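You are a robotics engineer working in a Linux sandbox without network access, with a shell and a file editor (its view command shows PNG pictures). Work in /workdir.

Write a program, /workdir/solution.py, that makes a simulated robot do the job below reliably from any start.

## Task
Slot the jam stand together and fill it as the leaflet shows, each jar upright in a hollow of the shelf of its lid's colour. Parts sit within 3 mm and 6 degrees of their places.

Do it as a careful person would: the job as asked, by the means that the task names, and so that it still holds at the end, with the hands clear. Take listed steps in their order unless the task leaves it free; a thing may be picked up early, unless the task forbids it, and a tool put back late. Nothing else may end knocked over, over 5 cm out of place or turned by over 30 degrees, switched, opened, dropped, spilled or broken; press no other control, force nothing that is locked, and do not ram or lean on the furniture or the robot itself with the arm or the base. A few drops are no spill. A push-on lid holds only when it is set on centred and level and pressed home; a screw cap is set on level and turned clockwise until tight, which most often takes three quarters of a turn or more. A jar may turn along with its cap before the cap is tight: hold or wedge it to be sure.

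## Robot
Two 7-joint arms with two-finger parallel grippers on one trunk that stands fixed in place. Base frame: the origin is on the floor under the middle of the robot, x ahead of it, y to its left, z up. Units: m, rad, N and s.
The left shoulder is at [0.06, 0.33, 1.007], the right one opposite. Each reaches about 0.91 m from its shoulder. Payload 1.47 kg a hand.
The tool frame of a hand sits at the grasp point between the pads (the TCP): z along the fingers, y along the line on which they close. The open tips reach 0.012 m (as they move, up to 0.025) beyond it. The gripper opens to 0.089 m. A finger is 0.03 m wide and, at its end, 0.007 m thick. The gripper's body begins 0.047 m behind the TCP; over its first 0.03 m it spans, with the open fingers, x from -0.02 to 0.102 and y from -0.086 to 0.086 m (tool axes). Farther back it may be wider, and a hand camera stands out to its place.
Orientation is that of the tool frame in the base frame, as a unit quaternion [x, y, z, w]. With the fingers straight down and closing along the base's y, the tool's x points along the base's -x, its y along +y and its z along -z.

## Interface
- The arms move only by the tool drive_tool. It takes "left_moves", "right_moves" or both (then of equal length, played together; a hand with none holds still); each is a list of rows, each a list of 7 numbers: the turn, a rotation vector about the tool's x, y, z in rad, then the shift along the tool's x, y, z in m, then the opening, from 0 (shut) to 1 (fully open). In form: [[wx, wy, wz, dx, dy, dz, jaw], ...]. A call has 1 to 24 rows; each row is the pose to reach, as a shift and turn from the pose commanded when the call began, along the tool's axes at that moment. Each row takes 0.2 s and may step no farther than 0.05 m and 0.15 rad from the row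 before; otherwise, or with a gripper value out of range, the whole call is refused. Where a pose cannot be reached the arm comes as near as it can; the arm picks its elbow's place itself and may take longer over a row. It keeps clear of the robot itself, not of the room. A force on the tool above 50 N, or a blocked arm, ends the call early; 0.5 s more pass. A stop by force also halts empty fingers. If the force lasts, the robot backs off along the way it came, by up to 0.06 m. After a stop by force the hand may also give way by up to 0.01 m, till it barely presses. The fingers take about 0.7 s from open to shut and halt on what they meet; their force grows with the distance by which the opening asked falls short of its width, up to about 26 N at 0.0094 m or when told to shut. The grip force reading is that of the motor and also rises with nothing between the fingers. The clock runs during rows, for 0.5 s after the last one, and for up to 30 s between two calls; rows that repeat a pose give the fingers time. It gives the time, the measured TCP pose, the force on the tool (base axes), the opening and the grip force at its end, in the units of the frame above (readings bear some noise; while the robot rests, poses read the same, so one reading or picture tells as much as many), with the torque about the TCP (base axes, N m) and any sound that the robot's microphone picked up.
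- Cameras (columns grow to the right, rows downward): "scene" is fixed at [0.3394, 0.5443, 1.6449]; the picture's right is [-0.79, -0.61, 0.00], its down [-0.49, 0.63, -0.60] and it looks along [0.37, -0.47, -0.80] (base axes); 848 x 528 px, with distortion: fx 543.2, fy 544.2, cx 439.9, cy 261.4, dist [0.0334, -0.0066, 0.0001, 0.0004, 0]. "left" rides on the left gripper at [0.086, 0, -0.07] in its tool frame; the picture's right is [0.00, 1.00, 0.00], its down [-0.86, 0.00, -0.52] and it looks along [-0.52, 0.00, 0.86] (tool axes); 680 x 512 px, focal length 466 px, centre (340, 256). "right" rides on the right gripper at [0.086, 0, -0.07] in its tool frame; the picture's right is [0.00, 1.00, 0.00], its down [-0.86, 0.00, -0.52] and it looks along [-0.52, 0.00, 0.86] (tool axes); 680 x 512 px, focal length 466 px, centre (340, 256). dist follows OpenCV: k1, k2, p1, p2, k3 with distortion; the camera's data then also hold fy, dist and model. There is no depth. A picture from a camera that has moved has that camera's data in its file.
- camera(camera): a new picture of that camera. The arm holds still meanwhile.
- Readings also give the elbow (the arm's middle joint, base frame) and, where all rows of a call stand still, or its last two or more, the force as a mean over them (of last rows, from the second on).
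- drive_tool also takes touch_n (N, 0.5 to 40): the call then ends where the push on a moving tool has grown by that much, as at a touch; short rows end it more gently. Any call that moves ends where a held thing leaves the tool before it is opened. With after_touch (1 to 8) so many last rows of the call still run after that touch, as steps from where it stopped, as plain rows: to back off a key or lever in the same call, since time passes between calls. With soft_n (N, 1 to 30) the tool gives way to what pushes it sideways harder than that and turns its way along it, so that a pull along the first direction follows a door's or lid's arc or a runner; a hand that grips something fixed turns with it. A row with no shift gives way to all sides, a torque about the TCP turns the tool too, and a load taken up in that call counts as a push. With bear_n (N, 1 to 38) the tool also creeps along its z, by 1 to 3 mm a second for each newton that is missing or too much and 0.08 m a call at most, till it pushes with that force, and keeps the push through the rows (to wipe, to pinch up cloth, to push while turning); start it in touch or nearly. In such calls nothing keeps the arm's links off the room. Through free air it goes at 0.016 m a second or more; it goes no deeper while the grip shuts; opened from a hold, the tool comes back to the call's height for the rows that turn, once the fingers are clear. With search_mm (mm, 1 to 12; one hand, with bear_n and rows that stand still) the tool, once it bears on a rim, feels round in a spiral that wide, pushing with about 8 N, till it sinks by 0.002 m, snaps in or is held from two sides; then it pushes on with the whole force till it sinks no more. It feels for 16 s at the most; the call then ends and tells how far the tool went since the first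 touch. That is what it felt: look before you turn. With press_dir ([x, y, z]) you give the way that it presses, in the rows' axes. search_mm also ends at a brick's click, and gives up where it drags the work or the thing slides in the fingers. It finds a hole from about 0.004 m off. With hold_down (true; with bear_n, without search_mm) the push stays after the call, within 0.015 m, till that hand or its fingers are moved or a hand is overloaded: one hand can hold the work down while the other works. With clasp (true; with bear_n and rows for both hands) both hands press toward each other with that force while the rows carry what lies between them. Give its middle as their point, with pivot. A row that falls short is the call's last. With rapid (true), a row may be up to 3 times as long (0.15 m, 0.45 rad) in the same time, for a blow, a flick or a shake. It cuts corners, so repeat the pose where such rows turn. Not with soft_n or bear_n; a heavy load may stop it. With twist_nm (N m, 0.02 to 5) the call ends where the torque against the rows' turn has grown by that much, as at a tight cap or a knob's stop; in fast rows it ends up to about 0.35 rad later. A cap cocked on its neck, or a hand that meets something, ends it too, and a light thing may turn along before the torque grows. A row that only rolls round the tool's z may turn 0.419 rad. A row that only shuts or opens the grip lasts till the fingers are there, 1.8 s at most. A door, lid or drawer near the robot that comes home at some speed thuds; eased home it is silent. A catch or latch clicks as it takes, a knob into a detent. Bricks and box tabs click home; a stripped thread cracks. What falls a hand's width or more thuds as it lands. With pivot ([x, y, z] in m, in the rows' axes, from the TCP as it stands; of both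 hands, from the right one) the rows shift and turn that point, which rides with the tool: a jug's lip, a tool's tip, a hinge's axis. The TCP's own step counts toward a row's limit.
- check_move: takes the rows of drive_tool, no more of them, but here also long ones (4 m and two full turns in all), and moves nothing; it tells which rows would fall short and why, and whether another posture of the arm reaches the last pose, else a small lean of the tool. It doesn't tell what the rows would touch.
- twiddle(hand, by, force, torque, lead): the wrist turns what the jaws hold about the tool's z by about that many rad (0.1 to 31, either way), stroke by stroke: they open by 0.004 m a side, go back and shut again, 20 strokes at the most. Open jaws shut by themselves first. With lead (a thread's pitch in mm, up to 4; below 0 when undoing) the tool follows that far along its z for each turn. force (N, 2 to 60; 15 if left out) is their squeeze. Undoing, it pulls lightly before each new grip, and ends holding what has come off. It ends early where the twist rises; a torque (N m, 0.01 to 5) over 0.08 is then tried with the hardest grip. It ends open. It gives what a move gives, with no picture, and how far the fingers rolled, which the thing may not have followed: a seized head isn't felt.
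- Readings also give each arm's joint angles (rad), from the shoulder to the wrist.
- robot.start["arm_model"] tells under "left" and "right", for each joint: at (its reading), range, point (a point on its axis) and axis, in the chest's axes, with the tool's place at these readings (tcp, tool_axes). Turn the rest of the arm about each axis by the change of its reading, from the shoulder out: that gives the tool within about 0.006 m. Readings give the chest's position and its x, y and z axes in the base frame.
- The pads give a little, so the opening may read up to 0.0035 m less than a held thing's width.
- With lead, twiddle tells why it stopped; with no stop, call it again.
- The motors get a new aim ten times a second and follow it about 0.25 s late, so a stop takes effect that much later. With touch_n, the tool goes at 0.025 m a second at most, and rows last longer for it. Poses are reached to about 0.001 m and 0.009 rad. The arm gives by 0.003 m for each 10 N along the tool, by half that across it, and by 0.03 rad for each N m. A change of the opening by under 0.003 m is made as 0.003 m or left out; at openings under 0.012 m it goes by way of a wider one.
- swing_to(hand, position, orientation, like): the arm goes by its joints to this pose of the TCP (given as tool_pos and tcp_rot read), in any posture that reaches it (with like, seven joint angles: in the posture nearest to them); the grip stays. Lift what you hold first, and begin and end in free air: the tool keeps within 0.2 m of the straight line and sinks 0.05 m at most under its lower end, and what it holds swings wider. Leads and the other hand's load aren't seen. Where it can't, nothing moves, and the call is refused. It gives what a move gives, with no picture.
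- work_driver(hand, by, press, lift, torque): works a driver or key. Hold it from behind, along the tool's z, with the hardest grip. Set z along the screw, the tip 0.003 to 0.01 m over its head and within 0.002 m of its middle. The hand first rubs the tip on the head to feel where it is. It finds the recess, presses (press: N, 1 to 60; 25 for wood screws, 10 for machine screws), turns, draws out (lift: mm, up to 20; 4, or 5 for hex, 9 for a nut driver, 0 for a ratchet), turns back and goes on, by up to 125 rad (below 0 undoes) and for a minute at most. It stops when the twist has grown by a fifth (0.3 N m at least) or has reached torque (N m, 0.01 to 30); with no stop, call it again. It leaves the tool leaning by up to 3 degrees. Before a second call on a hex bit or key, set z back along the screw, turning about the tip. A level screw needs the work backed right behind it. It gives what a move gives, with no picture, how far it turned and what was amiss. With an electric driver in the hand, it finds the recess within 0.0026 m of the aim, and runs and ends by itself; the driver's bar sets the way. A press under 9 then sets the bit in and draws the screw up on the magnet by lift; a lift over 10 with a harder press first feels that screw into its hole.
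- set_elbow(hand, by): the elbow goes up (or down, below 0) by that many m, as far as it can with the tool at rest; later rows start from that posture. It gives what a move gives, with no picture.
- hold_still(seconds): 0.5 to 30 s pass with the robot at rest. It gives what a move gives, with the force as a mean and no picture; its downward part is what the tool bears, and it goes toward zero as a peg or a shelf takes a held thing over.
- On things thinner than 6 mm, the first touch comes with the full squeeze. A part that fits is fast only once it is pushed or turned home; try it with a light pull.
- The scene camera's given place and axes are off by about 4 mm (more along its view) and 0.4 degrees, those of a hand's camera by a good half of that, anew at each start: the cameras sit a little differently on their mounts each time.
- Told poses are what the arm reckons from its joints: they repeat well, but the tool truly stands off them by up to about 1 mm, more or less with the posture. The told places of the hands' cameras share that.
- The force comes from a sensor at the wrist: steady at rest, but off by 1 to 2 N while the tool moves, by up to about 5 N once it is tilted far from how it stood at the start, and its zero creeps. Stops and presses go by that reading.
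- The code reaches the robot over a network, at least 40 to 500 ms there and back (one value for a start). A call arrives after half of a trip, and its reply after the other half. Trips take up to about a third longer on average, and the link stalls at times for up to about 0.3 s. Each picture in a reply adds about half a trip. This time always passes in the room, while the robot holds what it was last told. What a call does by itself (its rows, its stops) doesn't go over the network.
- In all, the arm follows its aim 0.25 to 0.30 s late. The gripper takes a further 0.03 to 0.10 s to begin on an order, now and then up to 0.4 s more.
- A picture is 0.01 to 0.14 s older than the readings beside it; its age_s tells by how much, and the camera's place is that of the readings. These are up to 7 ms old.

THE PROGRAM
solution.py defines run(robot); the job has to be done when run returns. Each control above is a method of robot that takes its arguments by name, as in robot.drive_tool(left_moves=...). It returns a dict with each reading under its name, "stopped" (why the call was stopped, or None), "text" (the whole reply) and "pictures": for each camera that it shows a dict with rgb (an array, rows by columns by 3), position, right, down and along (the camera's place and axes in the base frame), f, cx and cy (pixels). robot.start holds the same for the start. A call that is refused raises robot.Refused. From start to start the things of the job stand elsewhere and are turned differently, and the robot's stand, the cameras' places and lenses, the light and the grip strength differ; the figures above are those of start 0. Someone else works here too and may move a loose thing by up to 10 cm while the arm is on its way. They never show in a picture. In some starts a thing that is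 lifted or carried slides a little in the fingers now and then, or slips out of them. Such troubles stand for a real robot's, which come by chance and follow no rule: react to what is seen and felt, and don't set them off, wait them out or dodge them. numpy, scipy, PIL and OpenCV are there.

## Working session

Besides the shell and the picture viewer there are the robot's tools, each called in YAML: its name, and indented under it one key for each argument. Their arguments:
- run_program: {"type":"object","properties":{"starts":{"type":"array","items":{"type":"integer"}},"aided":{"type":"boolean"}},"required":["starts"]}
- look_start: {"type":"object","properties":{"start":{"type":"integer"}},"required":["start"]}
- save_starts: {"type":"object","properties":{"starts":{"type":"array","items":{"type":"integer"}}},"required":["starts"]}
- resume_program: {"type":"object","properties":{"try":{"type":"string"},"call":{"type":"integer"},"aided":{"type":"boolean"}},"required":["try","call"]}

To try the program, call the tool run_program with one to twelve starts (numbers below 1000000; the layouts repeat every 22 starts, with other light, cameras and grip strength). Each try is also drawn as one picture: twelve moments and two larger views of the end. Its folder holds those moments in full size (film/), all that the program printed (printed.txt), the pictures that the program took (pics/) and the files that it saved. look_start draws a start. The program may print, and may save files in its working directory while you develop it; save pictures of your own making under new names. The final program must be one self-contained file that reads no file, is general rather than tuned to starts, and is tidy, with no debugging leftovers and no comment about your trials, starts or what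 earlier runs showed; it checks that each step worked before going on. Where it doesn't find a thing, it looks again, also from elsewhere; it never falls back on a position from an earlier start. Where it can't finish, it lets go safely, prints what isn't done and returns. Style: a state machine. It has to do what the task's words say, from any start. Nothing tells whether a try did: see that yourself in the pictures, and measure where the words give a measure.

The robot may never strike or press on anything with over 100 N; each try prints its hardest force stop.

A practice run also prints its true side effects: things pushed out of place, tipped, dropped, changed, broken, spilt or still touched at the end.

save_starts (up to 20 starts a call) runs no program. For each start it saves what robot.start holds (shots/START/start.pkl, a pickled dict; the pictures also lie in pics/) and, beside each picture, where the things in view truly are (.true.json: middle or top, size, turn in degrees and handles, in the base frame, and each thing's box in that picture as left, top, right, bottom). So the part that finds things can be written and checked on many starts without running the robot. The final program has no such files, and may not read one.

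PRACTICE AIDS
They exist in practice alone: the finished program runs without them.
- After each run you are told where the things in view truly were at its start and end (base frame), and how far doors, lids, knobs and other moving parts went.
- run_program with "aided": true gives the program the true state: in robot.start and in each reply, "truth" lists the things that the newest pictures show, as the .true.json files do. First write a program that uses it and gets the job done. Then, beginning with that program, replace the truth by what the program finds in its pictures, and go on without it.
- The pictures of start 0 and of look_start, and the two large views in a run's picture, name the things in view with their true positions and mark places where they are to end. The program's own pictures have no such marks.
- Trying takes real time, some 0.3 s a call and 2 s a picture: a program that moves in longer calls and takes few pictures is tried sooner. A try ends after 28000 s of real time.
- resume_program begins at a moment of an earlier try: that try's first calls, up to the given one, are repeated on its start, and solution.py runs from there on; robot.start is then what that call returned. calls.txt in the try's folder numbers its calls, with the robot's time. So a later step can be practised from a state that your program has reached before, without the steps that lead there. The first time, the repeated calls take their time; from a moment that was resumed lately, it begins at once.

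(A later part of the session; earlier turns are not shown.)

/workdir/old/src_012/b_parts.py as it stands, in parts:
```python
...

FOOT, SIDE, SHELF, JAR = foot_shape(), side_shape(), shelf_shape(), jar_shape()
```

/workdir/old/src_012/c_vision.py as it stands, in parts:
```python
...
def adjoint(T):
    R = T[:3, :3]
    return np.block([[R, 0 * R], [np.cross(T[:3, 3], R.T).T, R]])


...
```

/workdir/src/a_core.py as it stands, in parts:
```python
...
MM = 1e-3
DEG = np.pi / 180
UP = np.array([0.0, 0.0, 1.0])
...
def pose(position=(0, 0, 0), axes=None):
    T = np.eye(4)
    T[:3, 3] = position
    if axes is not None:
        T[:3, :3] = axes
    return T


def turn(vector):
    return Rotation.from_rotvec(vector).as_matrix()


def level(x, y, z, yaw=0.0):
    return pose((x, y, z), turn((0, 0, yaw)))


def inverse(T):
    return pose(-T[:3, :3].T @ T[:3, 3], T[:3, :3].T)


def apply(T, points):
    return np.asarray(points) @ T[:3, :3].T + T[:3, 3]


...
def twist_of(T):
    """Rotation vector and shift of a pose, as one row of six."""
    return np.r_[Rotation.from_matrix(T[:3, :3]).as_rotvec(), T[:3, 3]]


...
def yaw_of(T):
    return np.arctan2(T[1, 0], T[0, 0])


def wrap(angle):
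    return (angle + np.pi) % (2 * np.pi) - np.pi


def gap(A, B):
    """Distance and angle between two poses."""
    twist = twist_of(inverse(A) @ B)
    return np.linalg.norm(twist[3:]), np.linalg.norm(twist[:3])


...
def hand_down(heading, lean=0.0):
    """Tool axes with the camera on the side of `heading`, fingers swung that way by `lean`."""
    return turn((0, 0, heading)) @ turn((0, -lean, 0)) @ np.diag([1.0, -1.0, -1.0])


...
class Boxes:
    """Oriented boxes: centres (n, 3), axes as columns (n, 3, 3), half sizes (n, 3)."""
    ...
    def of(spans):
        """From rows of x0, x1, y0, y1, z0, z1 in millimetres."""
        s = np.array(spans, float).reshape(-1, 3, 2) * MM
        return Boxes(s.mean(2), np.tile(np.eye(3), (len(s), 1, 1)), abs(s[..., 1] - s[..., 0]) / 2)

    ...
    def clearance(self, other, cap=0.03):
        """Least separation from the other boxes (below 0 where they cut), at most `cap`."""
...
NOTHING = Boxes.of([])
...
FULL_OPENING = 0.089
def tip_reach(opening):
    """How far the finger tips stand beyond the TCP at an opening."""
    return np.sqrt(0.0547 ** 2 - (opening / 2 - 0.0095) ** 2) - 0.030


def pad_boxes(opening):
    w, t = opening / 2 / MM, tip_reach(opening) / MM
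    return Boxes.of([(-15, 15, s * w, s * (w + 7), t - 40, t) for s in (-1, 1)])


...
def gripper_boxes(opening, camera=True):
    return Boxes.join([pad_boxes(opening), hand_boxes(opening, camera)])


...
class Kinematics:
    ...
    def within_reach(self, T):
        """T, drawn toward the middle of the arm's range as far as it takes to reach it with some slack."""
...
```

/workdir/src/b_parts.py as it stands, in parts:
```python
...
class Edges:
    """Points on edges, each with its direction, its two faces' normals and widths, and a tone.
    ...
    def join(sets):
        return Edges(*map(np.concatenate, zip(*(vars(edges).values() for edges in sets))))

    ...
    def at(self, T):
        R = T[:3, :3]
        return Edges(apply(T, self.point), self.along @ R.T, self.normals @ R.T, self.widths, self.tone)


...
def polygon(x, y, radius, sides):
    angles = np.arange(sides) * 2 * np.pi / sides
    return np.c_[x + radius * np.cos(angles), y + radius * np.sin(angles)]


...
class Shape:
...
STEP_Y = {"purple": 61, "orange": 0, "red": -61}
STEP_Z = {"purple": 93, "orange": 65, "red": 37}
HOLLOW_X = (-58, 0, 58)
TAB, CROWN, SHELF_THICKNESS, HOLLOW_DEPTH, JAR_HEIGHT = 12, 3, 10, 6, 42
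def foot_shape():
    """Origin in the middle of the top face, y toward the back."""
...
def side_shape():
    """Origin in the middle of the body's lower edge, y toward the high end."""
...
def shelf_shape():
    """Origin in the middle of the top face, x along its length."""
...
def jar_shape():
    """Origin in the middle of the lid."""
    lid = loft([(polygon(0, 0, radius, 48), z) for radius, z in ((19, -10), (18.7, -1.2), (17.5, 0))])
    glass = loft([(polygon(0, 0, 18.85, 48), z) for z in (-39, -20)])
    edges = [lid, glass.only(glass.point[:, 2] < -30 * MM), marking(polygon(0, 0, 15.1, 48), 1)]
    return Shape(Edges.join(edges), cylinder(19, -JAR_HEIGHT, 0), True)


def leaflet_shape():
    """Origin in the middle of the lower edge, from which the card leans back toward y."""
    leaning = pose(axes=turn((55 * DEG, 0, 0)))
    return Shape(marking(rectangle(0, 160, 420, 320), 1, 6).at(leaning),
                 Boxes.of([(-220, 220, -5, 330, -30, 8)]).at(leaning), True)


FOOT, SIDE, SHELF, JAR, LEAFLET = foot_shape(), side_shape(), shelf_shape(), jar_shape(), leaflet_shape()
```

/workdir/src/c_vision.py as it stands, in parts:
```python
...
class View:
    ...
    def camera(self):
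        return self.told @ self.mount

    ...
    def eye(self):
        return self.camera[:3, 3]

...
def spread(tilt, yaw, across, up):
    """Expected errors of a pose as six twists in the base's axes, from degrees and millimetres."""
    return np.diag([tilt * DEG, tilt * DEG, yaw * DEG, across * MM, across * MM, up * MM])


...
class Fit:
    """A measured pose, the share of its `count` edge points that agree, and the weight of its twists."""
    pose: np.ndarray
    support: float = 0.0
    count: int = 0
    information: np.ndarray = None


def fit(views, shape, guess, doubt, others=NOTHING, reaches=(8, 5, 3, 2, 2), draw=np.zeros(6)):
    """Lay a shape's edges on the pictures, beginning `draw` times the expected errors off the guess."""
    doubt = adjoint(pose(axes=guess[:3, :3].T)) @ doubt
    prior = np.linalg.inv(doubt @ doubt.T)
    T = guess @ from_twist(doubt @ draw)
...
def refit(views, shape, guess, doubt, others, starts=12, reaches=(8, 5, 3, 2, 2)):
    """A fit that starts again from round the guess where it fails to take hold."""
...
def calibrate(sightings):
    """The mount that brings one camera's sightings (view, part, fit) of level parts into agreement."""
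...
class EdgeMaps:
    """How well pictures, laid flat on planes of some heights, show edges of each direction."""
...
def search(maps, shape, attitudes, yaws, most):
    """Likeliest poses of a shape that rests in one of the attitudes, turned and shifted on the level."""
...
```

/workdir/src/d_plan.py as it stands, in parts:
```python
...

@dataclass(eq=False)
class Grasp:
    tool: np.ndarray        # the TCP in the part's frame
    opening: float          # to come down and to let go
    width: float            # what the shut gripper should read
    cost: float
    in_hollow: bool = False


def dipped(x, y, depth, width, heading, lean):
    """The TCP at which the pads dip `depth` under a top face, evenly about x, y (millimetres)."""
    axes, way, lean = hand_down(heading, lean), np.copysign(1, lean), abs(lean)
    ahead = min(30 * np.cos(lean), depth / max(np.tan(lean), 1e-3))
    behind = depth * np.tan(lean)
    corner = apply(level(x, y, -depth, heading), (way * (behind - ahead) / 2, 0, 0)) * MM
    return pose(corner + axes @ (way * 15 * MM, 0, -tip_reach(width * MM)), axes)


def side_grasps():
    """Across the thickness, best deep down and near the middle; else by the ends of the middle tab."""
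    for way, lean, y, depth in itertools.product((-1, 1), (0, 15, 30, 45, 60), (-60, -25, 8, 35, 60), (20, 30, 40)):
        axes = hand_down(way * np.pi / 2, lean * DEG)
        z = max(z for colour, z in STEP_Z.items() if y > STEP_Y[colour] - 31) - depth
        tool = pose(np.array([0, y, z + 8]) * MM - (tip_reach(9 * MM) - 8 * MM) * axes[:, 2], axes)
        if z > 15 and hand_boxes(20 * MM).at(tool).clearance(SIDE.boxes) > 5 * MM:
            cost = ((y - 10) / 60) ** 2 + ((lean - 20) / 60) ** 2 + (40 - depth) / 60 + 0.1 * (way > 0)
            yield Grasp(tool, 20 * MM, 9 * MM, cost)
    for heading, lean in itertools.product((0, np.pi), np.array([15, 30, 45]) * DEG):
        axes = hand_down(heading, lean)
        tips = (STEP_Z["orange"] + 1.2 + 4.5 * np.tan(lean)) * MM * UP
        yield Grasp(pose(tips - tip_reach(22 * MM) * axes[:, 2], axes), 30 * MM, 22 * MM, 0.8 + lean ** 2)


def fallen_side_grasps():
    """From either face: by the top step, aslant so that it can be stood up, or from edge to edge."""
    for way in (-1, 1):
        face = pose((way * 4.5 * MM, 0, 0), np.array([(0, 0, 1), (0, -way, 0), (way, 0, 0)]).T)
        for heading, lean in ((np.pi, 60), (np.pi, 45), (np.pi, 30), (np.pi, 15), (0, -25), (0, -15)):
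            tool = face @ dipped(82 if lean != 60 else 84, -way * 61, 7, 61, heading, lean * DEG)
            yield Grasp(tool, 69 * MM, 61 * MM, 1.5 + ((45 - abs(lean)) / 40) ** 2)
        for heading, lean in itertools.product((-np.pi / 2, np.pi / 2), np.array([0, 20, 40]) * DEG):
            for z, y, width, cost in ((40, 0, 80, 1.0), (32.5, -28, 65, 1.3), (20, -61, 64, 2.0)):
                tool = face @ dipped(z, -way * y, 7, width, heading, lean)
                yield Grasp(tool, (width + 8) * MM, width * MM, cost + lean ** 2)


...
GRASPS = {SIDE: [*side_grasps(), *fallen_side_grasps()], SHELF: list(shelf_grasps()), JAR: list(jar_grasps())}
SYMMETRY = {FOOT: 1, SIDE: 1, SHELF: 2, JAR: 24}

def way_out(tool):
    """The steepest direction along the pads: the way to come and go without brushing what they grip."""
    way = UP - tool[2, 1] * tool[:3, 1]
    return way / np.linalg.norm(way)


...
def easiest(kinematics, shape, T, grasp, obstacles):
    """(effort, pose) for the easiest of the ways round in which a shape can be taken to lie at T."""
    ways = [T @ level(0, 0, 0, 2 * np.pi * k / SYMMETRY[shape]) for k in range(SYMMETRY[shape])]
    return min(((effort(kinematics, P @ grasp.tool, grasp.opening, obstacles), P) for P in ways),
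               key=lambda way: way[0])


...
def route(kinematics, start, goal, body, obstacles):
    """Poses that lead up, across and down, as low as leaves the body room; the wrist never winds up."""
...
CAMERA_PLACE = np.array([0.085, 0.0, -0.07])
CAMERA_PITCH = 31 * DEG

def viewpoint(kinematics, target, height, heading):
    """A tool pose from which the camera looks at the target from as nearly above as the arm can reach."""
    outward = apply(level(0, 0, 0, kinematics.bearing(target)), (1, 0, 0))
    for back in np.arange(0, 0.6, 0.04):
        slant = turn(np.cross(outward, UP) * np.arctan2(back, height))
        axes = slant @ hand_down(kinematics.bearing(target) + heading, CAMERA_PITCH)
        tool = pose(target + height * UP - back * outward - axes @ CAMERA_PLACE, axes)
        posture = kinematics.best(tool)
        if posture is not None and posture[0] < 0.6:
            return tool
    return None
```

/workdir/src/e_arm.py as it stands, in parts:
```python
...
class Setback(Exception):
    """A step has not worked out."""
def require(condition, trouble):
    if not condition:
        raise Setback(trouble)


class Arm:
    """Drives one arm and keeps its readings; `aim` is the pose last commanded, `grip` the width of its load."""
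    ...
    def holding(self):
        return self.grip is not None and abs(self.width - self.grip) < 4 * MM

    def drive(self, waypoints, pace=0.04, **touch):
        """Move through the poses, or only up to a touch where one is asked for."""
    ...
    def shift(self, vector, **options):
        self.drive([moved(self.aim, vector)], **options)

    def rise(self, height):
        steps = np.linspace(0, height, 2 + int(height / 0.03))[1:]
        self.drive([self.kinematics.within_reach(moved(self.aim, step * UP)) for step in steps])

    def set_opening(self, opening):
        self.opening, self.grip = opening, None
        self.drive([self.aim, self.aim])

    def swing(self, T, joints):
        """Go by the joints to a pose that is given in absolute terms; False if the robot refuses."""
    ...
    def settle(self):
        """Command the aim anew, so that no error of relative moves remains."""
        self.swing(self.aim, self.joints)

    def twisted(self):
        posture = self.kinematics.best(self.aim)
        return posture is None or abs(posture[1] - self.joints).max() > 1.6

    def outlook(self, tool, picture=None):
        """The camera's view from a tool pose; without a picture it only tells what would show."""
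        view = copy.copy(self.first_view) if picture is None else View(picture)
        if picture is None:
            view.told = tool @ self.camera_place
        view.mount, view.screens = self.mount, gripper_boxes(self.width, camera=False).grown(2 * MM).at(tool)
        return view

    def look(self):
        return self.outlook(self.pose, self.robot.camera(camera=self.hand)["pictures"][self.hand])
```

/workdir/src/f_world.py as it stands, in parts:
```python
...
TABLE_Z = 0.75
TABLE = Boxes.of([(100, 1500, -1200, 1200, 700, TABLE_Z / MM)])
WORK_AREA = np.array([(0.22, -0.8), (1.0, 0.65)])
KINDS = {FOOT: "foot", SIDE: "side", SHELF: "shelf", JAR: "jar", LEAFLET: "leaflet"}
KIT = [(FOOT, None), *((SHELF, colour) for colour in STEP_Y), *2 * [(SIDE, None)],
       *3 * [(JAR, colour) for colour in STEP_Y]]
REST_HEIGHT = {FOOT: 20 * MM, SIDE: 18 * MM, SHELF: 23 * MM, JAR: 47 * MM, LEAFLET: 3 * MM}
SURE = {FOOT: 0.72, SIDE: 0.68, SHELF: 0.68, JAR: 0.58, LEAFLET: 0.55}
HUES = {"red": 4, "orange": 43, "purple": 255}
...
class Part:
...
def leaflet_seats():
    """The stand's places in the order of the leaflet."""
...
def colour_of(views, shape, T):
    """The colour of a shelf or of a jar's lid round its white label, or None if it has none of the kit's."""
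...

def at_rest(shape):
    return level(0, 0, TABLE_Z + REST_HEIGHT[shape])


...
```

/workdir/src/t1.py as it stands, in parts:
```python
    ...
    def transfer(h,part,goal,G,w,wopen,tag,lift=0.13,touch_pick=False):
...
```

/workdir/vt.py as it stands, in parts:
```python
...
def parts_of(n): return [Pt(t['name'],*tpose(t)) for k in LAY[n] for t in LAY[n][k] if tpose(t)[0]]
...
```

```bash
cd /workdir && python3 - <<'E'
s=open('src/b_parts.py').read()
s=s[:s.index("def leaflet_shape")]+"FOOT, SIDE, SHELF, JAR = foot_shape(), side_shape(), shelf_shape(), jar_shape()\n"
open('src/b_parts.py','w').write(s)

s=open('src/c_vision.py').read()
s=s.replace('''    information: np.ndarray = None

''','''    information: np.ndarray = None

    @property
    def evidence(self):
        return self.support * self.count / (self.count + 10)

''',1)
open('src/c_vision.py','w').write(s)

s=open('src/d_plan.py').read()
s=s.replace("for z, y, width, cost in ((40, 0, 80, 1.0), (32.5, -28, 65, 1.3), (20, -61, 64, 2.0)):\n                tool = face @ dipped(z, -way * y, 7, width, heading, lean)\n                yield Grasp(tool, (width + 8) * MM, width * MM, cost + lean ** 2)",
"for z, y, width, cost in ((40, 0, 80, 1.0), (32.5, -28, 65, 1.3), (20, -61, 64, 2.0)):\n                tool = face @ dipped(z, -way * y, 7, width, heading, lean)\n                if pad_boxes((width + 8) * MM).at(tool).clearance(SIDE.boxes) > MM:\n                    yield Grasp(tool, (width + 8) * MM, width * MM, cost + lean ** 2)")
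s=s.replace('''

def way_out(tool):''','''

@dataclass(eq=False)
class Push:
    """A way to move one spot of a seated part with the shut fingers; all in the part's frame."""
    spot: np.ndarray
    way: np.ndarray
    tools: list             # TCP poses that stand off by PUSH_GAP
    force: float
    beyond: float           # how much farther than its place the spot is driven


PUSH_GAP = 3 * MM


def pushes(tops, sunk, half_length):
    """Down on the top spots, which may be sunk, and sideways level with the first of them (millimetres)."""
    def tools(x, y, z, depth, headings):
        return [level(0, 0, z * MM) @ dipped(x, y, depth, 0, heading * DEG, lean * DEG)
                for heading in headings for lean in (0, 20, 40)]

    off = PUSH_GAP / MM
    for x, y, z in tops:
        yield Push(np.array([x, y, z]) * MM, -UP, tools(x, y, z + sunk + off, sunk, range(0, 360, 45)), 22, 0.03)
    _, y, z = tops[0]
    for way in (-1, 1):
        sideways = tools(-way * (half_length + 7 + off), y, z, 8, (-90, 90))
        yield Push(np.array([0, y, z]) * MM, np.array([way, 0, 0]), sideways, 10, 0.5 * MM)


PUSHES = {SIDE: list(pushes([(0, STEP_Y[c], STEP_Z[c] + TAB + CROWN) for c in ("purple", "red")], 0.5, 4.5)),
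          SHELF: list(pushes([(x, 0, 0) for x in HOLLOW_X[::2]], HOLLOW_DEPTH, 110)), JAR: []}


def way_out(tool):''')
s=s[:s.index("def viewpoint")]+'''def viewpoint(kinematics, target, height, heading, aside, obstacles):
    """A tool pose from which the camera looks down on the target, as nearly from where asked as there is room."""
    bearing = kinematics.bearing(target)
    for back in sorted(np.arange(-0.2, 0.6, 0.04), key=abs):
        away = apply(level(0, 0, 0, bearing), (back + aside * np.cos(heading), aside * np.sin(heading), 0))
        distance = np.linalg.norm(away) + 1e-9
        slant = turn(np.cross(away, UP) / distance * np.arctan2(distance, height))
        axes = slant @ hand_down(bearing + heading, CAMERA_PITCH)
        tool = pose(target + height * UP - away - axes @ CAMERA_PLACE, axes)
        posture = kinematics.best(tool)
        if posture and posture[0] < 0.6 and gripper_boxes(FULL_OPENING).at(tool).clearance(obstacles) > 0.02:
            return tool
    return None
'''
open('src/d_plan.py','w').write(s)

s=open('src/f_world.py').read()
s=s.replace(', LEAFLET: "leaflet"','').replace(', LEAFLET: 3 * MM','').replace(', LEAFLET: 0.55','')
s=s.replace('HUES = ','DEPTH = {SIDE: TAB * MM, SHELF: (TAB + CROWN) * MM, JAR: HOLLOW_DEPTH * MM}\nFACES = {FOOT: [], SIDE: [(0, 90, 0), (0, -90, 0), (0, 0, 0)], SHELF: [(0, 0, 0), (180, 0, 0), (90, 0, 0)],\n         JAR: [(0, 0, 0)]}\nHUES = ')
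s=s[:s.index("def at_rest")]+'''def resting(shape, T=np.eye(4)):
    """T, set level at the height at which the shape is laid out."""
    return level(*T[:2, 3], TABLE_Z + REST_HEIGHT[shape], yaw_of(T))


def fallen(shape, tilt):
    """Attitudes of a shape that has come down on one of its faces, on top of anything, tilted any way."""
    for face, way in itertools.product(FACES[shape], polygon(0, 0, tilt, 8 if tilt else 1)):
        axes = turn((*way, 0)) @ turn(np.array(face) * DEG)
        boxes = shape.boxes.at(pose(axes=axes))
        lowest = (boxes.centre[:, 2] - (abs(boxes.axes[:, 2]) * boxes.half).sum(1)).min()
        for height in np.arange(0, 0.06, 0.018) if tilt else np.arange(0, 0.135, 0.011):
            yield pose((TABLE_Z + height - lowest) * UP, axes)


def nearest_way(shape, T, like):
    """T, turned to that one of the shape's equal ways round which is nearest to `like`."""
    step = 2 * np.pi / SYMMETRY[shape] if shape is not JAR else 1e-6
    return T @ level(0, 0, 0, step * np.round(yaw_of(inverse(T) @ like) / step))


def around(place, reach):
    return np.array([place[:2] - reach, place[:2] + reach])


class World:
    """The parts found so far, the stand's seats, and the berths in which the parts were laid out."""

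    def __init__(self):
        self.parts, self.berths = [], []
        self.seats = leaflet_seats()

    @property
    def foot(self):
        return next((part for part in self.parts if part.shape is FOOT), None)

    def stand(self):
        return [self.foot] + [seat.part for seat in self.seats if seat.part]

    def missing(self):
        return Counter(KIT) - Counter((part.shape, part.colour) for part in self.parts)

    def lacks(self, shape):
        return any(wanted is shape for wanted, _ in self.missing())

    def forget(self, part):
        self.parts = [other for other in self.parts if other is not part]
        self.fill_seats()

    # -- what is in the way

    def solids(self, *but):
        return Boxes.join([TABLE] + [part.shape.boxes.at(part.pose) for part in self.parts if part not in but])

    def backdrop(self):
        """The room beyond the foot, as seen from the robot, that is left to the leaning leaflet."""
        if not self.foot:
            return NOTHING
        beyond = level(*self.foot.pose[:2, 3], TABLE_Z, wrap(4 * yaw_of(self.foot.pose)) / 4)
        return Boxes.of([(0, 250, -350, 350, 0, 330)]).at(beyond @ pose((0.13, 0, 0), turn((0, 35 * DEG, 0))))

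    def model(self, part):
        """The shape to look for and all that may hide it; the foot goes for the whole stand."""
        if part is self.foot:
            built = [(other.shape, inverse(part.pose) @ other.pose) for other in self.stand()]
            return (Shape(Edges.join(shape.edges.at(T) for shape, T in built),
                          Boxes.join(shape.boxes.at(T) for shape, T in built)), self.solids(*self.stand()))
        in_slots = part.shape is SIDE and not part.held and part.pose[2, 2] > 0.98
        slots = Boxes.of([(-20, 20, -85, 85, -18, -0.5)] if in_slots else [])
        return part.shape, Boxes.join([self.solids(part), slots.at(part.pose)])

    # -- finding and measuring

    def discover(self, maps, shape, attitudes, doubt):
        """Add the missing parts of a shape that the pictures show in one of the attitudes."""
        if not self.lacks(shape):
            return
        ranked = []
        for T in search(maps, shape, attitudes, np.arange(0, 1 if shape is JAR else 360, 3) * DEG, 24):
            seen = fit(maps.views, shape, T, doubt, self.model(Part(shape, None, T))[1], (6, 4, 3, 2))
            ranked.append((seen.evidence, Part(shape, colour_of(maps.views, shape, seen.pose), seen.pose)))
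        for evidence, part in sorted(ranked, key=lambda entry: -entry[0]):
            free = shape.boxes.at(part.pose).clearance(self.solids()) > -6 * MM
            if evidence > SURE[shape] and free and (shape, part.colour) in self.missing():
                self.parts.append(part)

    def discover_resting(self, views, area, shapes=KINDS, doubt=spread(0.3, 2, 4, 0.5)):
        for shape in shapes:
            self.discover(EdgeMaps(views, area, 2 * MM, 0.16, NOTHING), shape, [resting(shape)], doubt)

    def discover_fallen(self, views, area):
        for shape in (SHELF, SIDE, JAR):
            maps = EdgeMaps(views, area, (2 if shape is JAR else 4) * MM, 0.05 if shape is JAR else 0.16, NOTHING)
            for tilt in np.array([0, 10, 20, 32, 45]) * DEG:
                self.discover(maps, shape, fallen(shape, tilt), spread(5, 3, 4, 8))

    def firmness(self, view, part):
        shape, cover = self.model(part)
        return firmness(view, shape, part.pose, cover)

    def measure(self, views, part, doubt, **options):
        """Refine a part's pose where the pictures show it there; returns the fit."""
        shape, cover = self.model(part)
        seen = refit(views, shape, part.pose, doubt, cover, **options)
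        if seen.support > SURE[part.shape]:
            part.pose = seen.pose
        return seen

    def sees(self, view, part, doubt, **options):
        return self.measure([view], part, doubt, **options).support > SURE[part.shape]

    def locate_stand(self, views):
        """Refine the pose of all that is built so far, or find where it has been moved to; False if unseen."""
        shape, cover = self.model(self.foot)
        doubt = spread(0.05, 1, 3, 0.4)
        seen = refit(views, shape, resting(FOOT, self.foot.pose), doubt, cover)
        if seen.count and seen.evidence < 0.6:
            maps = EdgeMaps(views, around(self.foot.pose[:3, 3], 0.14), 2 * MM, 0.16, cover)
            places = search(maps, shape, [resting(FOOT)], yaw_of(self.foot.pose) + np.arange(-60, 61, 2) * DEG, 6)
            fits = [fit(views, shape, T, doubt, cover) for T in places]
            seen = max([seen] + [f for f in fits if f.evidence > 0.7 and f.count > 100], key=lambda f: f.evidence)
        if seen.evidence < 0.6:
            return False
        change = seen.pose @ inverse(self.foot.pose)
        for part in self.stand():
            part.pose = change @ part.pose
        return True

    def review(self, views):
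        """Measure anew what the pictures should show, and forget the parts that are no longer there."""
        if self.foot and sum(self.firmness(view, self.foot) for view in views) > 60:
            self.locate_stand(views)
        loaded = [bearer.part for seat in self.seats if seat.part for bearer in self.bearers(seat)]
        for part in self.parts:
            if part is not self.foot and sum(self.firmness(view, part) for view in views) > 50:
                seen = self.measure(views, part, spread(0.5, 1, 1.5, 1), starts=6)
                if seen.support < 0.5 and part not in loaded:
                    self.forget(part)

    # -- the stand

    def bearers(self, seat):
        """The seats whose parts carry this one's."""
        below = {SIDE: None, SHELF: (SIDE, None), JAR: (SHELF, seat.colour)}[seat.shape]
        return [other for other in self.seats if (other.shape, other.colour) == below]

    def goal(self, seat):
        """Where a seat's part has to go in, as the parts that carry it stand."""
        bearers = self.bearers(seat)
        if seat.shape is SIDE:
            return self.foot.pose @ seat.place
        if seat.shape is JAR:
            shelf = nearest_way(SHELF, bearers[0].part.pose, self.foot.pose)
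            return shelf @ inverse(bearers[0].place) @ seat.place
        a, b = (apply(side.part.pose, seat.place[:3, 3]) for side in bearers)
        return level(*(a + b) / 2, np.arctan2(*(b - a)[1::-1]))

    def sits_in(self, part, seat):
        """Whether a part is in a seat, if not yet pressed home."""
        if (part.shape, part.colour) != (seat.shape, seat.colour) or not all(b.part for b in self.bearers(seat)):
            return False
        off = twist_of(inverse(nearest_way(part.shape, self.goal(seat), part.pose)) @ part.pose)
        return (np.linalg.norm(off[:3]) < 6 * DEG and np.linalg.norm(off[3:5]) < 3 * MM
                and abs(off[5]) < DEPTH[part.shape] - 3 * MM)

    def fill_seats(self):
        for seat in self.seats if self.foot else []:
            seat.part = next((part for part in self.parts if self.sits_in(part, seat)), None)

    def faults(self):
        """(distance, seat, push) for each push that a seated part needs to stand true on the foot."""
        for seat in filter(lambda seat: seat.part, self.seats):
            true = inverse(seat.part.pose) @ nearest_way(seat.shape, self.foot.pose @ seat.place, seat.part.pose)
            for push in PUSHES[seat.shape]:
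                distance = (apply(true, push.spot) - push.spot) @ push.way
                if distance > 1.5 * MM:
                    yield distance, seat, push
'''
open('src/f_world.py','w').write(s)
E
cat > src/g_job.py <<'E'


# ---------------------------------------------------------------- choosing the next transfer

@dataclass
class Transfer:
    """One part's way from where it lies to a seat or, without one, to a place to be taken anew from."""
    cost: float
    part: Part
    seat: Seat
    arm: Arm
    grasp: Grasp
    start: np.ndarray
    end: np.ndarray
    in_hand: np.ndarray = None
    setbacks: int = 0


class Planner:
    def __init__(self, world, arms):
        self.world, self.arms = world, arms
        self.penalties = Counter()

    def holds(self, part, T):
        """(effort, way round) for each arm and grasp that can hold the part where it lies at T."""
        obstacles = self.world.solids(part)
        ways = {(arm, grasp): easiest(arm.kinematics, part.shape, T, grasp, obstacles)
                for arm in self.arms for grasp in GRASPS[part.shape]}
        return {key: way for key, way in ways.items() if way[0] < np.inf}

    def link(self, part, seat, picks, places):
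        """The easiest transfer by a hold that is common to both ends, or None."""
        transfers = [Transfer(key[1].cost + self.penalties[key] + effort + places[key][0],
                              part, seat, *key, start, places[key][1])
                     for key, (effort, start) in picks.items() if key in places]
        return cheapest(transfers)

    def stopovers(self, part):
        """Free places to set a part down on, so that it can be taken another way."""
        berths = [berth.pose @ level(0, 0, 0, yaw) for berth in self.world.berths if berth.shape is part.shape
                  for yaw in ((0, np.pi) if part.shape is SIDE else (0,))]
        return [T for T in berths if part.shape.boxes.at(T).clearance(self.world.solids(part)) > 2 * MM]

    def relay(self, part, picks, places):
        """The first leg of the easiest transfer by way of a stopover, or None."""
        legs = []
        for T in self.stopovers(part):
            holds = self.holds(part, T)
            first, second = self.link(part, None, picks, holds), self.link(part, None, holds, places)
            if first and second:
                first.cost += second.cost
                legs.append(first)
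        return cheapest(legs)

    def next_transfer(self):
        """A transfer for the leaflet's next step: its hardest seat first, and a fallen part before the others."""
        world = self.world
        empty = [seat for seat in world.seats if seat.part is None]
        step = empty[0].shape, empty[0].colour
        parts = [part for part in world.parts if (part.shape, part.colour) == step and part not in world.stand()]
        strays = [part for part in parts if np.dot(gap(part.pose, resting(part.shape, part.pose)), (1, 0.1)) > 8 * MM]
        picks = {part: self.holds(part, part.pose) for part in strays or parts}
        options = []
        for seat in filter(lambda seat: (seat.shape, seat.colour) == step, empty):
            places = self.holds(strays[0] if strays else Part(*step, None), world.goal(seat))
            options.append(cheapest(self.link(part, seat, picks[part], places) for part in picks)
                           or cheapest(self.relay(part, picks[part], places) for part in picks))
        return max(filter(None, options), key=lambda transfer: transfer.cost, default=None)


def cheapest(transfers):
    return min(filter(None, transfers), key=lambda transfer: transfer.cost, default=None)


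# ---------------------------------------------------------------- the job

class State(Enum):
    SURVEY = auto()
    SEEK = auto()
    PLAN = auto()
    APPROACH = auto()
    GRASP = auto()
    CARRY = auto()
    SEAT = auto()
    RELEASE = auto()
    CHECK = auto()
    INSPECT = auto()
    PRESS = auto()
    RECOVER = auto()
    FINISH = auto()
    END = auto()


STATIONS = [("right", [(0.50, -0.42), (0.70, -0.15)]), ("left", [(0.50, 0.30), (0.72, 0.15)]),
            ("left", [(0.66, 0.42), (0.40, 0.10)]), ("right", [(0.40, -0.20), (0.62, -0.55)])]
VANTAGES = sorted(itertools.product(*2 * [np.arange(-5, 6) * 0.04], (0, 0.04, 0.08)),
                  key=lambda offset: np.linalg.norm(offset) + offset[2])
SWING_HEIGHT = 1.1
TIPS_CLEAR = {SIDE: 0.06, SHELF: 0.022, JAR: 0.042}
HELD_DOUBT = {SIDE: spread(0.1, 0.1, 0.3, 0.2), SHELF: spread(0.6, 0.6, 0.7, 0.7), JAR: spread(0.25, 0.25, 0.5, 0.4)}
SLIDING = np.diag([0.3 * DEG, 6 * DEG, 0.3 * DEG, 4 * MM, 0.3 * MM, 4 * MM])
PROBES = np.vstack([[0, 0], [0, 0], polygon(0, 0, 1.0, 4), polygon(0, 0, 1.8, 6)]) * MM
MOST_SETBACKS = 10
MOST_PUSHES = 3


class Job:
    """The state machine: each state is a method that returns the next one, or raises a Setback."""

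    def __init__(self, robot):
        self.arms = {hand: Arm(robot, hand) for hand in ("left", "right")}
        self.arm = self.arms["right"]
        self.world = World()
        self.planner = Planner(self.world, self.arms.values())
        self.transfer = None
        self.places = []
        self.inspected = False
        self.setbacks, self.pushed = Counter(), Counter()

    def run(self):
        state = State.SURVEY
        while state is not State.END:
            try:
                state = getattr(self, state.name.lower())()
            except Setback as trouble:
                print(f"{state.name}: {trouble}")
                state = State.RECOVER if self.may_try_again() else State.FINISH

    def may_try_again(self):
        progress = len(self.world.stand())
        self.setbacks[progress] += 1
        return self.setbacks[progress] < MOST_SETBACKS

    # -- moving about and looking

    def body(self, arm):
        """The hand with its load, in the tool's frame, and all that they must keep clear of."""
        load = [part for part in self.world.parts if part.held and arm is self.transfer.arm]
        boxes = [part.shape.boxes.at(self.transfer.in_hand) for part in load]
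        return Boxes.join([gripper_boxes(max(arm.opening, arm.width)), *boxes]), self.world.solids(*load)

    def travel(self, arm, goal):
        """Take a hand and its load to a pose, once the other arm is out of the way."""
        for other in self.arms.values():
            if other is not arm and goal is not arm.rest and other.distance(other.rest) > 0.03:
                self.travel(other, other.rest)
        self.arm = arm
        if arm.twisted() or max(arm.aim[2, 3], goal[2, 3]) > SWING_HEIGHT:
            arm.rise(SWING_HEIGHT - arm.aim[2, 3])
            above = arm.kinematics.within_reach(moved(goal, max(SWING_HEIGHT - goal[2, 3], 0) * UP))
            posture = arm.kinematics.best(above)
            if posture:
                arm.swing(above, posture[1])
        arm.drive(route(arm.kinematics, arm.aim, goal, *self.body(arm)))

    def look_down(self, arm, target, height, headings, aside=0.0):
        views = []
        for heading in headings:
            tool = viewpoint(arm.kinematics, np.array(target), height, heading, aside, self.world.backdrop())
            if tool is not None:
                arm.opening = FULL_OPENING
                self.travel(arm, tool)
                views.append(arm.look())
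        return views

    def look_round(self, target, arm=None):
        """Close pictures of a place from three sides, by the nearer arm unless one is given."""
        arm = arm or min(self.arms.values(), key=lambda arm: np.linalg.norm(target - arm.kinematics.shoulder))
        return self.look_down(arm, target, 0.33, (-1.3, 0.0, 1.3), 0.1)

    def look_at(self, arm, near, *parts):
        """A picture from the pose nearest to `near` from which the parts can be measured in all directions."""
        body, obstacles = self.body(arm)
        obstacles = Boxes.join([obstacles, self.world.backdrop()])
        near = arm.kinematics.within_reach(near)
        best, firmest = near, 0
        for tool in (moved(near, offset) for offset in VANTAGES):
            if arm.kinematics.best(tool) and body.at(tool).clearance(obstacles) > 0.015:
                self.follow(tool)
                firm = min(self.world.firmness(arm.outlook(tool), part) for part in parts)
                if firm > firmest + 3:
                    best, firmest = tool, firm
                if firmest > 20:
                    break
        self.travel(arm, best)
        arm.settle()
        self.follow(arm.pose)
        return arm.look()

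    def follow(self, tool):
        if self.transfer and self.transfer.part.held:
            self.transfer.part.pose = tool @ self.transfer.in_hand

    def calibrate_camera(self, arm, views):
        """Correct a camera's mount by its pictures of the flat parts."""
        marks = [part for part in self.world.parts if part.shape in (FOOT, SHELF)]
        for part in marks:
            part.pose = resting(part.shape, part.pose)
        for _ in range(2):
            fits = [(view, part, refit([view], part.shape, part.pose, spread(1, 5, 10, 10), self.world.solids(part)))
                    for view in views for part in marks]
            sightings = [(view, part, seen) for view, part, seen in fits if seen.support > 0.76 and seen.count > 120]
            if len({view for view, _, _ in sightings}) < 3:
                return
            arm.mount, arm.calibrated = calibrate(sightings), True
            for view, part, seen in sightings:
                part.pose = resting(part.shape, view.told @ arm.mount @ inverse(view.camera) @ seen.pose)
            for view in views:
                view.mount = arm.mount

    def start_seeking(self, first=None):
        """List the places to search: where a part was lost or its like lie, then farther and farther off."""
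        world = self.world
        known = [part.pose[:2, 3] for part in sorted(world.parts, key=lambda part: not world.lacks(part.shape))]
        first = known[0] if first is None else first
        self.places = []
        for place in [first, *sorted(known, key=lambda xy: np.linalg.norm(xy - first)), *polygon(*first, 0.25, 6)]:
            place = np.append(np.clip(place, *WORK_AREA + [[0.1], [-0.1]]), TABLE_Z + 0.03)
            if all(np.linalg.norm(place - other) > 0.14 for other in self.places):
                self.places.append(place)
        return State.SEEK

    # -- finding the parts

    def survey(self):
        """Look over the table with each hand's camera, calibrate it, and find the parts."""
        world = self.world
        for hand, places in STATIONS:
            arm = self.arms[hand]
            if arm.calibrated:
                continue
            views = [view for place in places for view in self.look_down(arm, (*place, TABLE_Z), 0.53, [0.0])]
            for view in views:
                world.discover_resting([view], WORK_AREA, (FOOT, SHELF), spread(0.3, 2, 4, 5))
            marks = [part.pose[:3, 3] for part in world.parts if part.shape in (FOOT, SHELF)]
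            if marks:
                views += self.look_round(min(marks, key=lambda at: np.linalg.norm(at - arm.kinematics.shoulder)), arm)
                self.calibrate_camera(arm, views)
            if arm.calibrated:
                world.discover_resting(views, WORK_AREA)
        require(all(arm.calibrated for arm in self.arms.values()), "too little is seen to calibrate the cameras")
        return self.start_seeking() if world.missing() else State.PLAN

    def seek(self):
        """Look closely at one place for the parts that are missing, however they lie."""
        world, place = self.world, self.places.pop(0)
        views = self.look_round(place)
        if views:
            self.take_stock(views, place)
        return State.SEEK if world.missing() and self.places else State.PLAN

    def take_stock(self, views, place):
        """What is lost is sought first, as it may hide others; then whatever else turns out to be gone."""
        world, area = self.world, around(place, 0.2)
        world.discover_resting(views, area)
        world.discover_fallen(views, area)
        lost = world.missing()
        world.review(views)
        if world.missing() != lost:
            world.discover_resting(views, area)
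            world.discover_fallen(views, area)
        world.fill_seats()

    def plan(self):
        world = self.world
        self.transfer = None
        if not world.foot:
            return State.FINISH
        complete = all(seat.part for seat in world.seats)
        if not self.inspected and (complete or self.faults()):
            return State.INSPECT
        self.transfer = None if complete else self.planner.next_transfer()
        if not self.transfer or not (self.transfer.seat or self.may_try_again()):
            return State.FINISH
        return State.APPROACH

    # -- taking a part

    def grasp_pose(self, off=0.0):
        move = self.transfer
        move.part.pose = nearest_way(move.part.shape, move.part.pose, move.start)
        tool = move.part.pose @ move.grasp.tool
        return moved(tool, off * way_out(tool))

    def approach(self):
        """Measure the part from above it, and once more with the fingers just over it."""
        arm, part = self.transfer.arm, self.transfer.part
        arm.opening = self.transfer.grasp.opening
        view = self.look_at(arm, self.grasp_pose(0.11), part)
        require(self.world.sees(view, part, spread(0.1, 1, 3, 0.4)), f"the {part} is not where it was")
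        require(colour_of([view], part.shape, part.pose) in (part.colour, None), f"this is no {part}")
        self.travel(arm, arm.kinematics.within_reach(self.grasp_pose(TIPS_CLEAR[part.shape])))
        require(self.world.sees(arm.look(), part, spread(0.05, 0.1, 0.5, 0.2)), f"the {part} is not where it was")
        return State.GRASP

    def grasp(self):
        move = self.transfer
        arm, part, grasp = move.arm, move.part, move.grasp
        tool = self.grasp_pose()
        advance = (tip_reach(grasp.width) - tip_reach(grasp.opening)) * -tool[2, 2]
        arm.drive([self.grasp_pose(0.02), self.grasp_pose(-advance - 3 * MM) if grasp.in_hollow else tool], touch_n=3)
        require(arm.pose[2, 3] - tool[2, 3] < 2 * MM, f"the fingers met something above the {part}")
        if grasp.in_hollow:
            arm.shift((advance + 0.8 * MM) * UP)
        arm.set_opening(0.0)
        arm.grip = grasp.width
        if not arm.holding():
            arm.set_opening(grasp.opening)
            raise Setback(f"the fingers did not close on the {part}")
        self.world.sees(arm.look(), part, spread(0.05, 0.2, 0.7, 0.2))
        move.start, move.in_hand, part.held = part.pose, inverse(arm.pose) @ part.pose, True
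        arm.shift(0.02 * UP, pace=0.005)
        return State.CARRY

    # -- putting it in

    def check_load(self, view):
        """Measure how the part sits in the fingers, where it may have slid."""
        move, world = self.transfer, self.world
        arm, part = move.arm, move.part
        self.follow(arm.pose)
        slid = adjoint(moved(arm.pose, -part.pose[:3, 3])) @ SLIDING
        require(world.sees(view, part, HELD_DOUBT[part.shape])
                or world.sees(view, part, slid, starts=40, reaches=(14, 8, 5, 3, 2, 2)),
                f"the {part} is not seen in the fingers")
        move.in_hand = inverse(arm.pose) @ part.pose

    def seat_pose(self, off=0.0):
        move = self.transfer
        if move.seat:
            move.end = nearest_way(move.part.shape, self.world.goal(move.seat), move.end)
        return moved(move.end @ inverse(move.in_hand), off * UP)

    def carry(self):
        """Bring the part over its place, and measure both there with the same camera."""
        move, world = self.transfer, self.world
        view = self.look_at(move.arm, self.seat_pose(0.06), world.foot if move.seat else move.part)
        self.check_load(view)
        if move.seat:
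            require(world.locate_stand([view]), "the stand is not where it was")
            for bearer in world.bearers(move.seat):
                world.sees(view, bearer.part, spread(0.05, 0.1, 0.4, 0.2))
        self.travel(move.arm, self.seat_pose(DEPTH[move.part.shape] + 12 * MM))
        return State.SEAT

    def seat(self):
        """Lower the part lightly till it goes in, feeling round where it meets the rim, then push it home."""
        move = self.transfer
        arm, depth = move.arm, DEPTH[move.part.shape]
        for probe in PROBES:
            arm.drive([self.seat_pose(depth + 3 * MM)], touch_n=4)
            self.check_load(arm.look())
            home = moved(self.seat_pose(), (*probe, 0))
            arm.drive([moved(home, (depth + 2 * MM) * UP)])
            arm.drive([moved(home, -3 * MM * UP)], pace=3 * MM, touch_n=3)
            if arm.pose[2, 3] - home[2, 3] < depth - 2.5 * MM:
                break
            arm.shift(3 * MM * UP)
        else:
            raise Setback(f"the {move.part} does not go in")
        for force in (6,) if move.part.shape is JAR or not move.seat else (8, 14):
            if arm.pose[2, 3] - home[2, 3] > 0.8 * MM:
                arm.drive([moved(home, -20 * MM * UP)], pace=3 * MM, touch_n=force)
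        return State.RELEASE

    def release(self):
        move = self.transfer
        arm, part = move.arm, move.part
        if move.seat and part.shape is SHELF:
            true = nearest_way(SHELF, self.world.foot.pose @ move.seat.place, move.end) @ inverse(move.in_hand)
            sway = self.world.foot.pose[:3, 0] @ (true - arm.pose)[:3, 3]
            if abs(sway) > MM:
                arm.shift(sway * self.world.foot.pose[:3, 0], pace=2 * MM, touch_n=8)
        part.pose, part.held, self.inspected = move.end, False, False
        arm.set_opening(move.grasp.opening)
        arm.shift(0.02 * way_out(arm.aim), pace=0.007)
        arm.rise(0.09)
        return State.CHECK

    def check(self):
        move, world = self.transfer, self.world
        view = self.look_at(move.arm, move.arm.aim, move.part, *[world.foot] if move.seat else [])
        require(not move.seat or world.locate_stand([view]), "the stand is not where it was")
        require(world.sees(view, move.part, spread(0.5, 0.5, 1, 1)), f"the {move.part} is not where it was put")
        world.fill_seats()
        require(not move.seat or move.seat.part, f"the {move.part} does not sit in its place")
        self.planner.penalties.clear()
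        return State.PLAN

    # -- truing up

    def faults(self):
        return [fault for fault in self.world.faults() if self.pushed[fault[1:]] < MOST_PUSHES]

    def inspect(self):
        """Measure the stand and each part in it from three sides."""
        world = self.world
        middle = apply(world.foot.pose, 0.06 * UP)
        lost = world.missing()
        self.take_stock(self.look_round(middle), middle)
        if world.missing() - lost:
            return self.start_seeking(middle[:2]) if self.may_try_again() else State.FINISH
        self.inspected = True
        return State.PRESS if self.faults() else State.PLAN

    def press(self):
        """Push the spot that is farthest off toward its place with the shut fingers."""
        world = self.world
        distance, seat, push = max(self.faults(), key=lambda fault: fault[0])
        self.pushed[seat, push] += 1
        ways = [(effort(arm.kinematics, seat.part.pose @ tool, 0.0, world.solids()) + tool[2, 2], arm, tool)
                for arm in self.arms.values() for tool in push.tools]
        cost, arm, tool = min(ways, key=lambda way: way[0])
        if cost == np.inf:
            return State.PRESS if self.faults() else State.PLAN
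        arm.opening = 0.0
        view = self.look_at(arm, moved(seat.part.pose @ tool, 0.08 * UP), world.foot)
        require(world.locate_stand([view]), "the stand is not where it was")
        ready, way = seat.part.pose @ tool, seat.part.pose[:3, :3] @ push.way
        self.travel(arm, moved(ready, 0.025 * UP))
        arm.drive([ready], touch_n=3)
        require(arm.pose[2, 3] - ready[2, 3] < 2 * MM, f"the fingers met something above the {seat.part}")
        arm.shift((PUSH_GAP + distance + push.beyond) * way, pace=3 * MM, touch_n=push.force)
        arm.drive([ready], pace=5 * MM)
        arm.rise(0.08)
        return State.INSPECT

    # -- setbacks and the end

    def withdraw(self):
        """Set down whatever the hand still has, and lift it clear."""
        arm = self.arm
        arm.grip = None
        if arm.opening == 0 and arm.width > 3 * MM:
            arm.shift((TABLE_Z - arm.aim[2, 3]) * UP, touch_n=3)
            arm.set_opening(min(arm.width + 12 * MM, FULL_OPENING))
        for part in self.world.parts:
            part.held = False
        arm.rise(min(0.08, SWING_HEIGHT - arm.aim[2, 3]))

    def recover(self):
        """With the part still in hand, try once more and then take it back; else go and look for it."""
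        move, arm = self.transfer, self.arm
        self.inspected = False
        if move:
            move.setbacks += 1
            self.planner.penalties[move.arm, move.grasp] += 0.4
            self.follow(move.arm.pose)
            if arm.holding() and move.setbacks < 4:
                if move.setbacks > 1:
                    move.seat, move.end = None, move.start
                arm.rise(0.02)
                return State.CARRY
        self.withdraw()
        self.transfer = None
        if move:
            self.world.forget(move.part)
            return self.start_seeking(move.part.pose[:2, 3])
        if not all(arm.calibrated for arm in self.arms.values()):
            return State.SURVEY
        return State.SEEK if self.places and self.world.missing() else State.PLAN

    def finish(self):
        try:
            self.withdraw()
            for arm in self.arms.values():
                if arm.distance(arm.rest) > 0.03:
                    self.travel(arm, arm.rest)
        except Setback as trouble:
            print(f"Not done: the hands could not be parked, as {trouble}.")
        empty = [str(Part(seat.shape, seat.colour, None)) for seat in self.world.seats if seat.part is None]
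        askew = {str(seat.part) for distance, seat, _ in self.world.faults() if distance > 3 * MM}
        if empty:
            print("Not done: still to be put in:", ", ".join(empty))
        if askew:
            print("Not done: more than 3 mm off:", ", ".join(askew))
        if not empty and not askew:
            print("The stand is built and filled.")
        return State.END


def run(robot):
    Job(robot).run()
E
python3 - <<'E'
s=open('/workdir/src/e_arm.py').read()
s=s.replace('''        steps = np.linspace(0, height, 2 + int(height / 0.03))[1:]
''','''        steps = np.linspace(0, height, 2 + int(height / 0.03))[1:] if height > 0 else []
''')
open('/workdir/src/e_arm.py','w').write(s)
s=open('/workdir/src/g_job.py').read()
s=s.replace('''        complete = all(seat.part''','''        world.berths = world.berths or [copy.copy(part) for part in world.parts]
        complete = all(seat.part''')
open('/workdir/src/g_job.py','w').write(s)
E
cat > tmp/p3.py <<'E'
exec(open('/workdir/vt.py').read())
class R: pass
def desc(t):
    g=t.grasp; lean=np.degrees(np.arccos(-g.tool[2,2])); return f"{'' if t.seat else 'RELAY>'}{t.arm.hand[0].upper()}{lean:.0f}w{g.width*1e3:.0f}@{g.tool[1 if t.part.shape is SIDE else 0,3]*1e3:.0f}:{t.cost:.1f} "
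def job_of(n):
    r=R(); r.start=pickle.load(open(f'/workdir/shots/{n}/start.pkl','rb')); J=Job(r); W=J.world
    W.parts=[Part(p.shape,p.name.split()[0] if p.shape in(SHELF,JAR) else None,p.pose) for p in parts_of(n)]
    W.berths=[copy.copy(p) for p in W.parts]; return J,W
if __name__=='__main__':
  for n in ([int(a) for a in sys.argv[1:]] or range(22)):
    J,W=job_of(n); line=f'{n} '; t0=time.time(); worst=None
    for k in range(20):
        if all(s.part for s in W.seats): break
        t=J.planner.next_transfer()
        if not t: line+=f'NONE({len(W.stand())-1},{sum(W.missing().values())})'; break
        if t.part.shape is not JAR: line+=desc(t)
        elif not worst or t.cost>worst.cost: worst=t
        t.part.pose=t.end; W.fill_seats()
    print(line,'|',worst and desc(worst),f'{time.time()-t0:.0f}s',flush=True)
E
(python3 tmp/p3.py $(seq 0 10) > tmp/o1.txt 2>&1 & python3 tmp/p3.py $(seq 11 21) > tmp/o2.txt 2>&1; wait); cat tmp/o1.txt tmp/o2.txt
```

```text
0 R60w9@-74:3.6 R45w9@-4:0.7 L30w58@-2:0.6 L30w10@-2:2.5 L45w10@-7:2.9  | R10w38@-2:1.0  6s
1 R30w9@27:0.7 R15w9@4:0.5 L0w58@0:0.4 L30w79@0:0.8 R30w79@0:0.7  | R10w38@-2:0.9  10s
2 R0w9@35:0.8 R15w9@4:0.5 R0w58@0:0.4 R30w79@0:0.8 R0w16@0:0.8  | R10w38@-2:1.1  11s
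3 R30w9@27:0.7 R15w9@4:0.5 L20w58@-3:0.5 L30w79@0:0.7 L30w79@0:0.7  | R10w38@-2:0.8  8s
4 R15w9@31:0.7 R15w9@4:0.5 L0w58@0:0.4 L30w79@0:0.7 L30w79@0:0.7  | R10w38@-2:0.9  9s
5 R30w22@-0:1.5 L15w9@4:0.5 L30w58@-2:0.6 L45w79@-0:1.0 L45w79@0:0.8  | R10w38@-2:0.9  7s
6 L30w9@27:0.7 L15w9@4:0.5 L20w58@-3:0.5 L30w79@-0:0.7 L30w79@0:0.7  | R10w38@-2:0.9  9s
7 R30w9@27:0.7 L15w9@4:0.5 L0w58@0:0.5 L30w79@0:0.7 L30w79@0:0.7  | R10w38@-2:0.9  9s
8 L30w22@0:1.5 R15w9@4:0.5 L0w58@0:0.4 L30w79@-0:0.7 L20w79@0:0.8  | R10w38@-2:0.9  8s
9 L30w9@-33:0.9 L15w9@4:0.5 L45w79@-0:0.8 L30w79@0:0.7 L30w79@0:0.7  | R30w38@-6:1.4  6s
10 R30w9@27:0.7 R15w9@4:0.5 R30w58@-2:0.6 L45w10@-7:3.2 L30w10@-2:2.4  | R10w38@-2:0.8  7s
11 L30w9@27:0.7 R15w9@4:0.5 R20w58@-3:0.5 L20w10@0:2.3 R30w79@0:0.8  | R10w38@-2:0.9  7s
12 R30w9@27:0.8 R15w9@4:0.5 L0w58@0:0.4 L30w79@-0:0.7 L20w79@0:0.8  | R10w38@-2:0.9  8s
13 L30w9@27:0.7 L15w9@4:0.5 L20w58@-3:0.5 L30w79@0:0.7 L30w79@0:0.7  | R10w38@-2:1.0  8s
14 R15w9@31:0.7 L15w9@4:0.5 R30w58@-2:0.5 L30w79@0:0.7 L30w79@0:0.7  | R10w38@-2:0.9  8s
15 R15w9@31:0.7 R15w9@4:0.5 R20w58@-3:0.4 RELAY>L45w58@-62:2.3 R30w79@0:0.7 R30w79@0:0.8  | R10w38@-2:0.9  7s
16 L30w9@27:0.7 L15w9@4:0.5 L20w58@3:0.4 L30w79@-0:0.7 L30w79@0:0.7  | R10w38@-2:0.9  8s
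17 R30w9@27:0.7 R15w9@4:0.5 L20w58@-3:0.5 L30w79@0:0.7 L30w79@0:0.7  | R10w38@-2:0.9  9s
18 R15w9@31:0.7 R15w9@4:0.5 R20w58@-3:0.4 R45w10@-7:3.3 R30w79@0:0.9  | R10w38@-2:1.0  7s
19 L30w9@27:0.7 R15w9@4:0.5 L20w58@-3:0.5 L30w79@-0:0.7 L30w79@-0:0.7  | R10w38@-2:0.9  9s
20 R30w9@27:0.7 R15w9@4:0.5 R30w79@0:0.7 L45w10@-65:4.8 L45w79@-0:0.8  | R10w38@-2:0.9  6s
21 R30w9@27:0.7 L15w9@4:0.5 R30w58@-31:0.7 L30w79@0:0.7 L30w79@0:0.7  | R10w38@-2:0.9  7s
```

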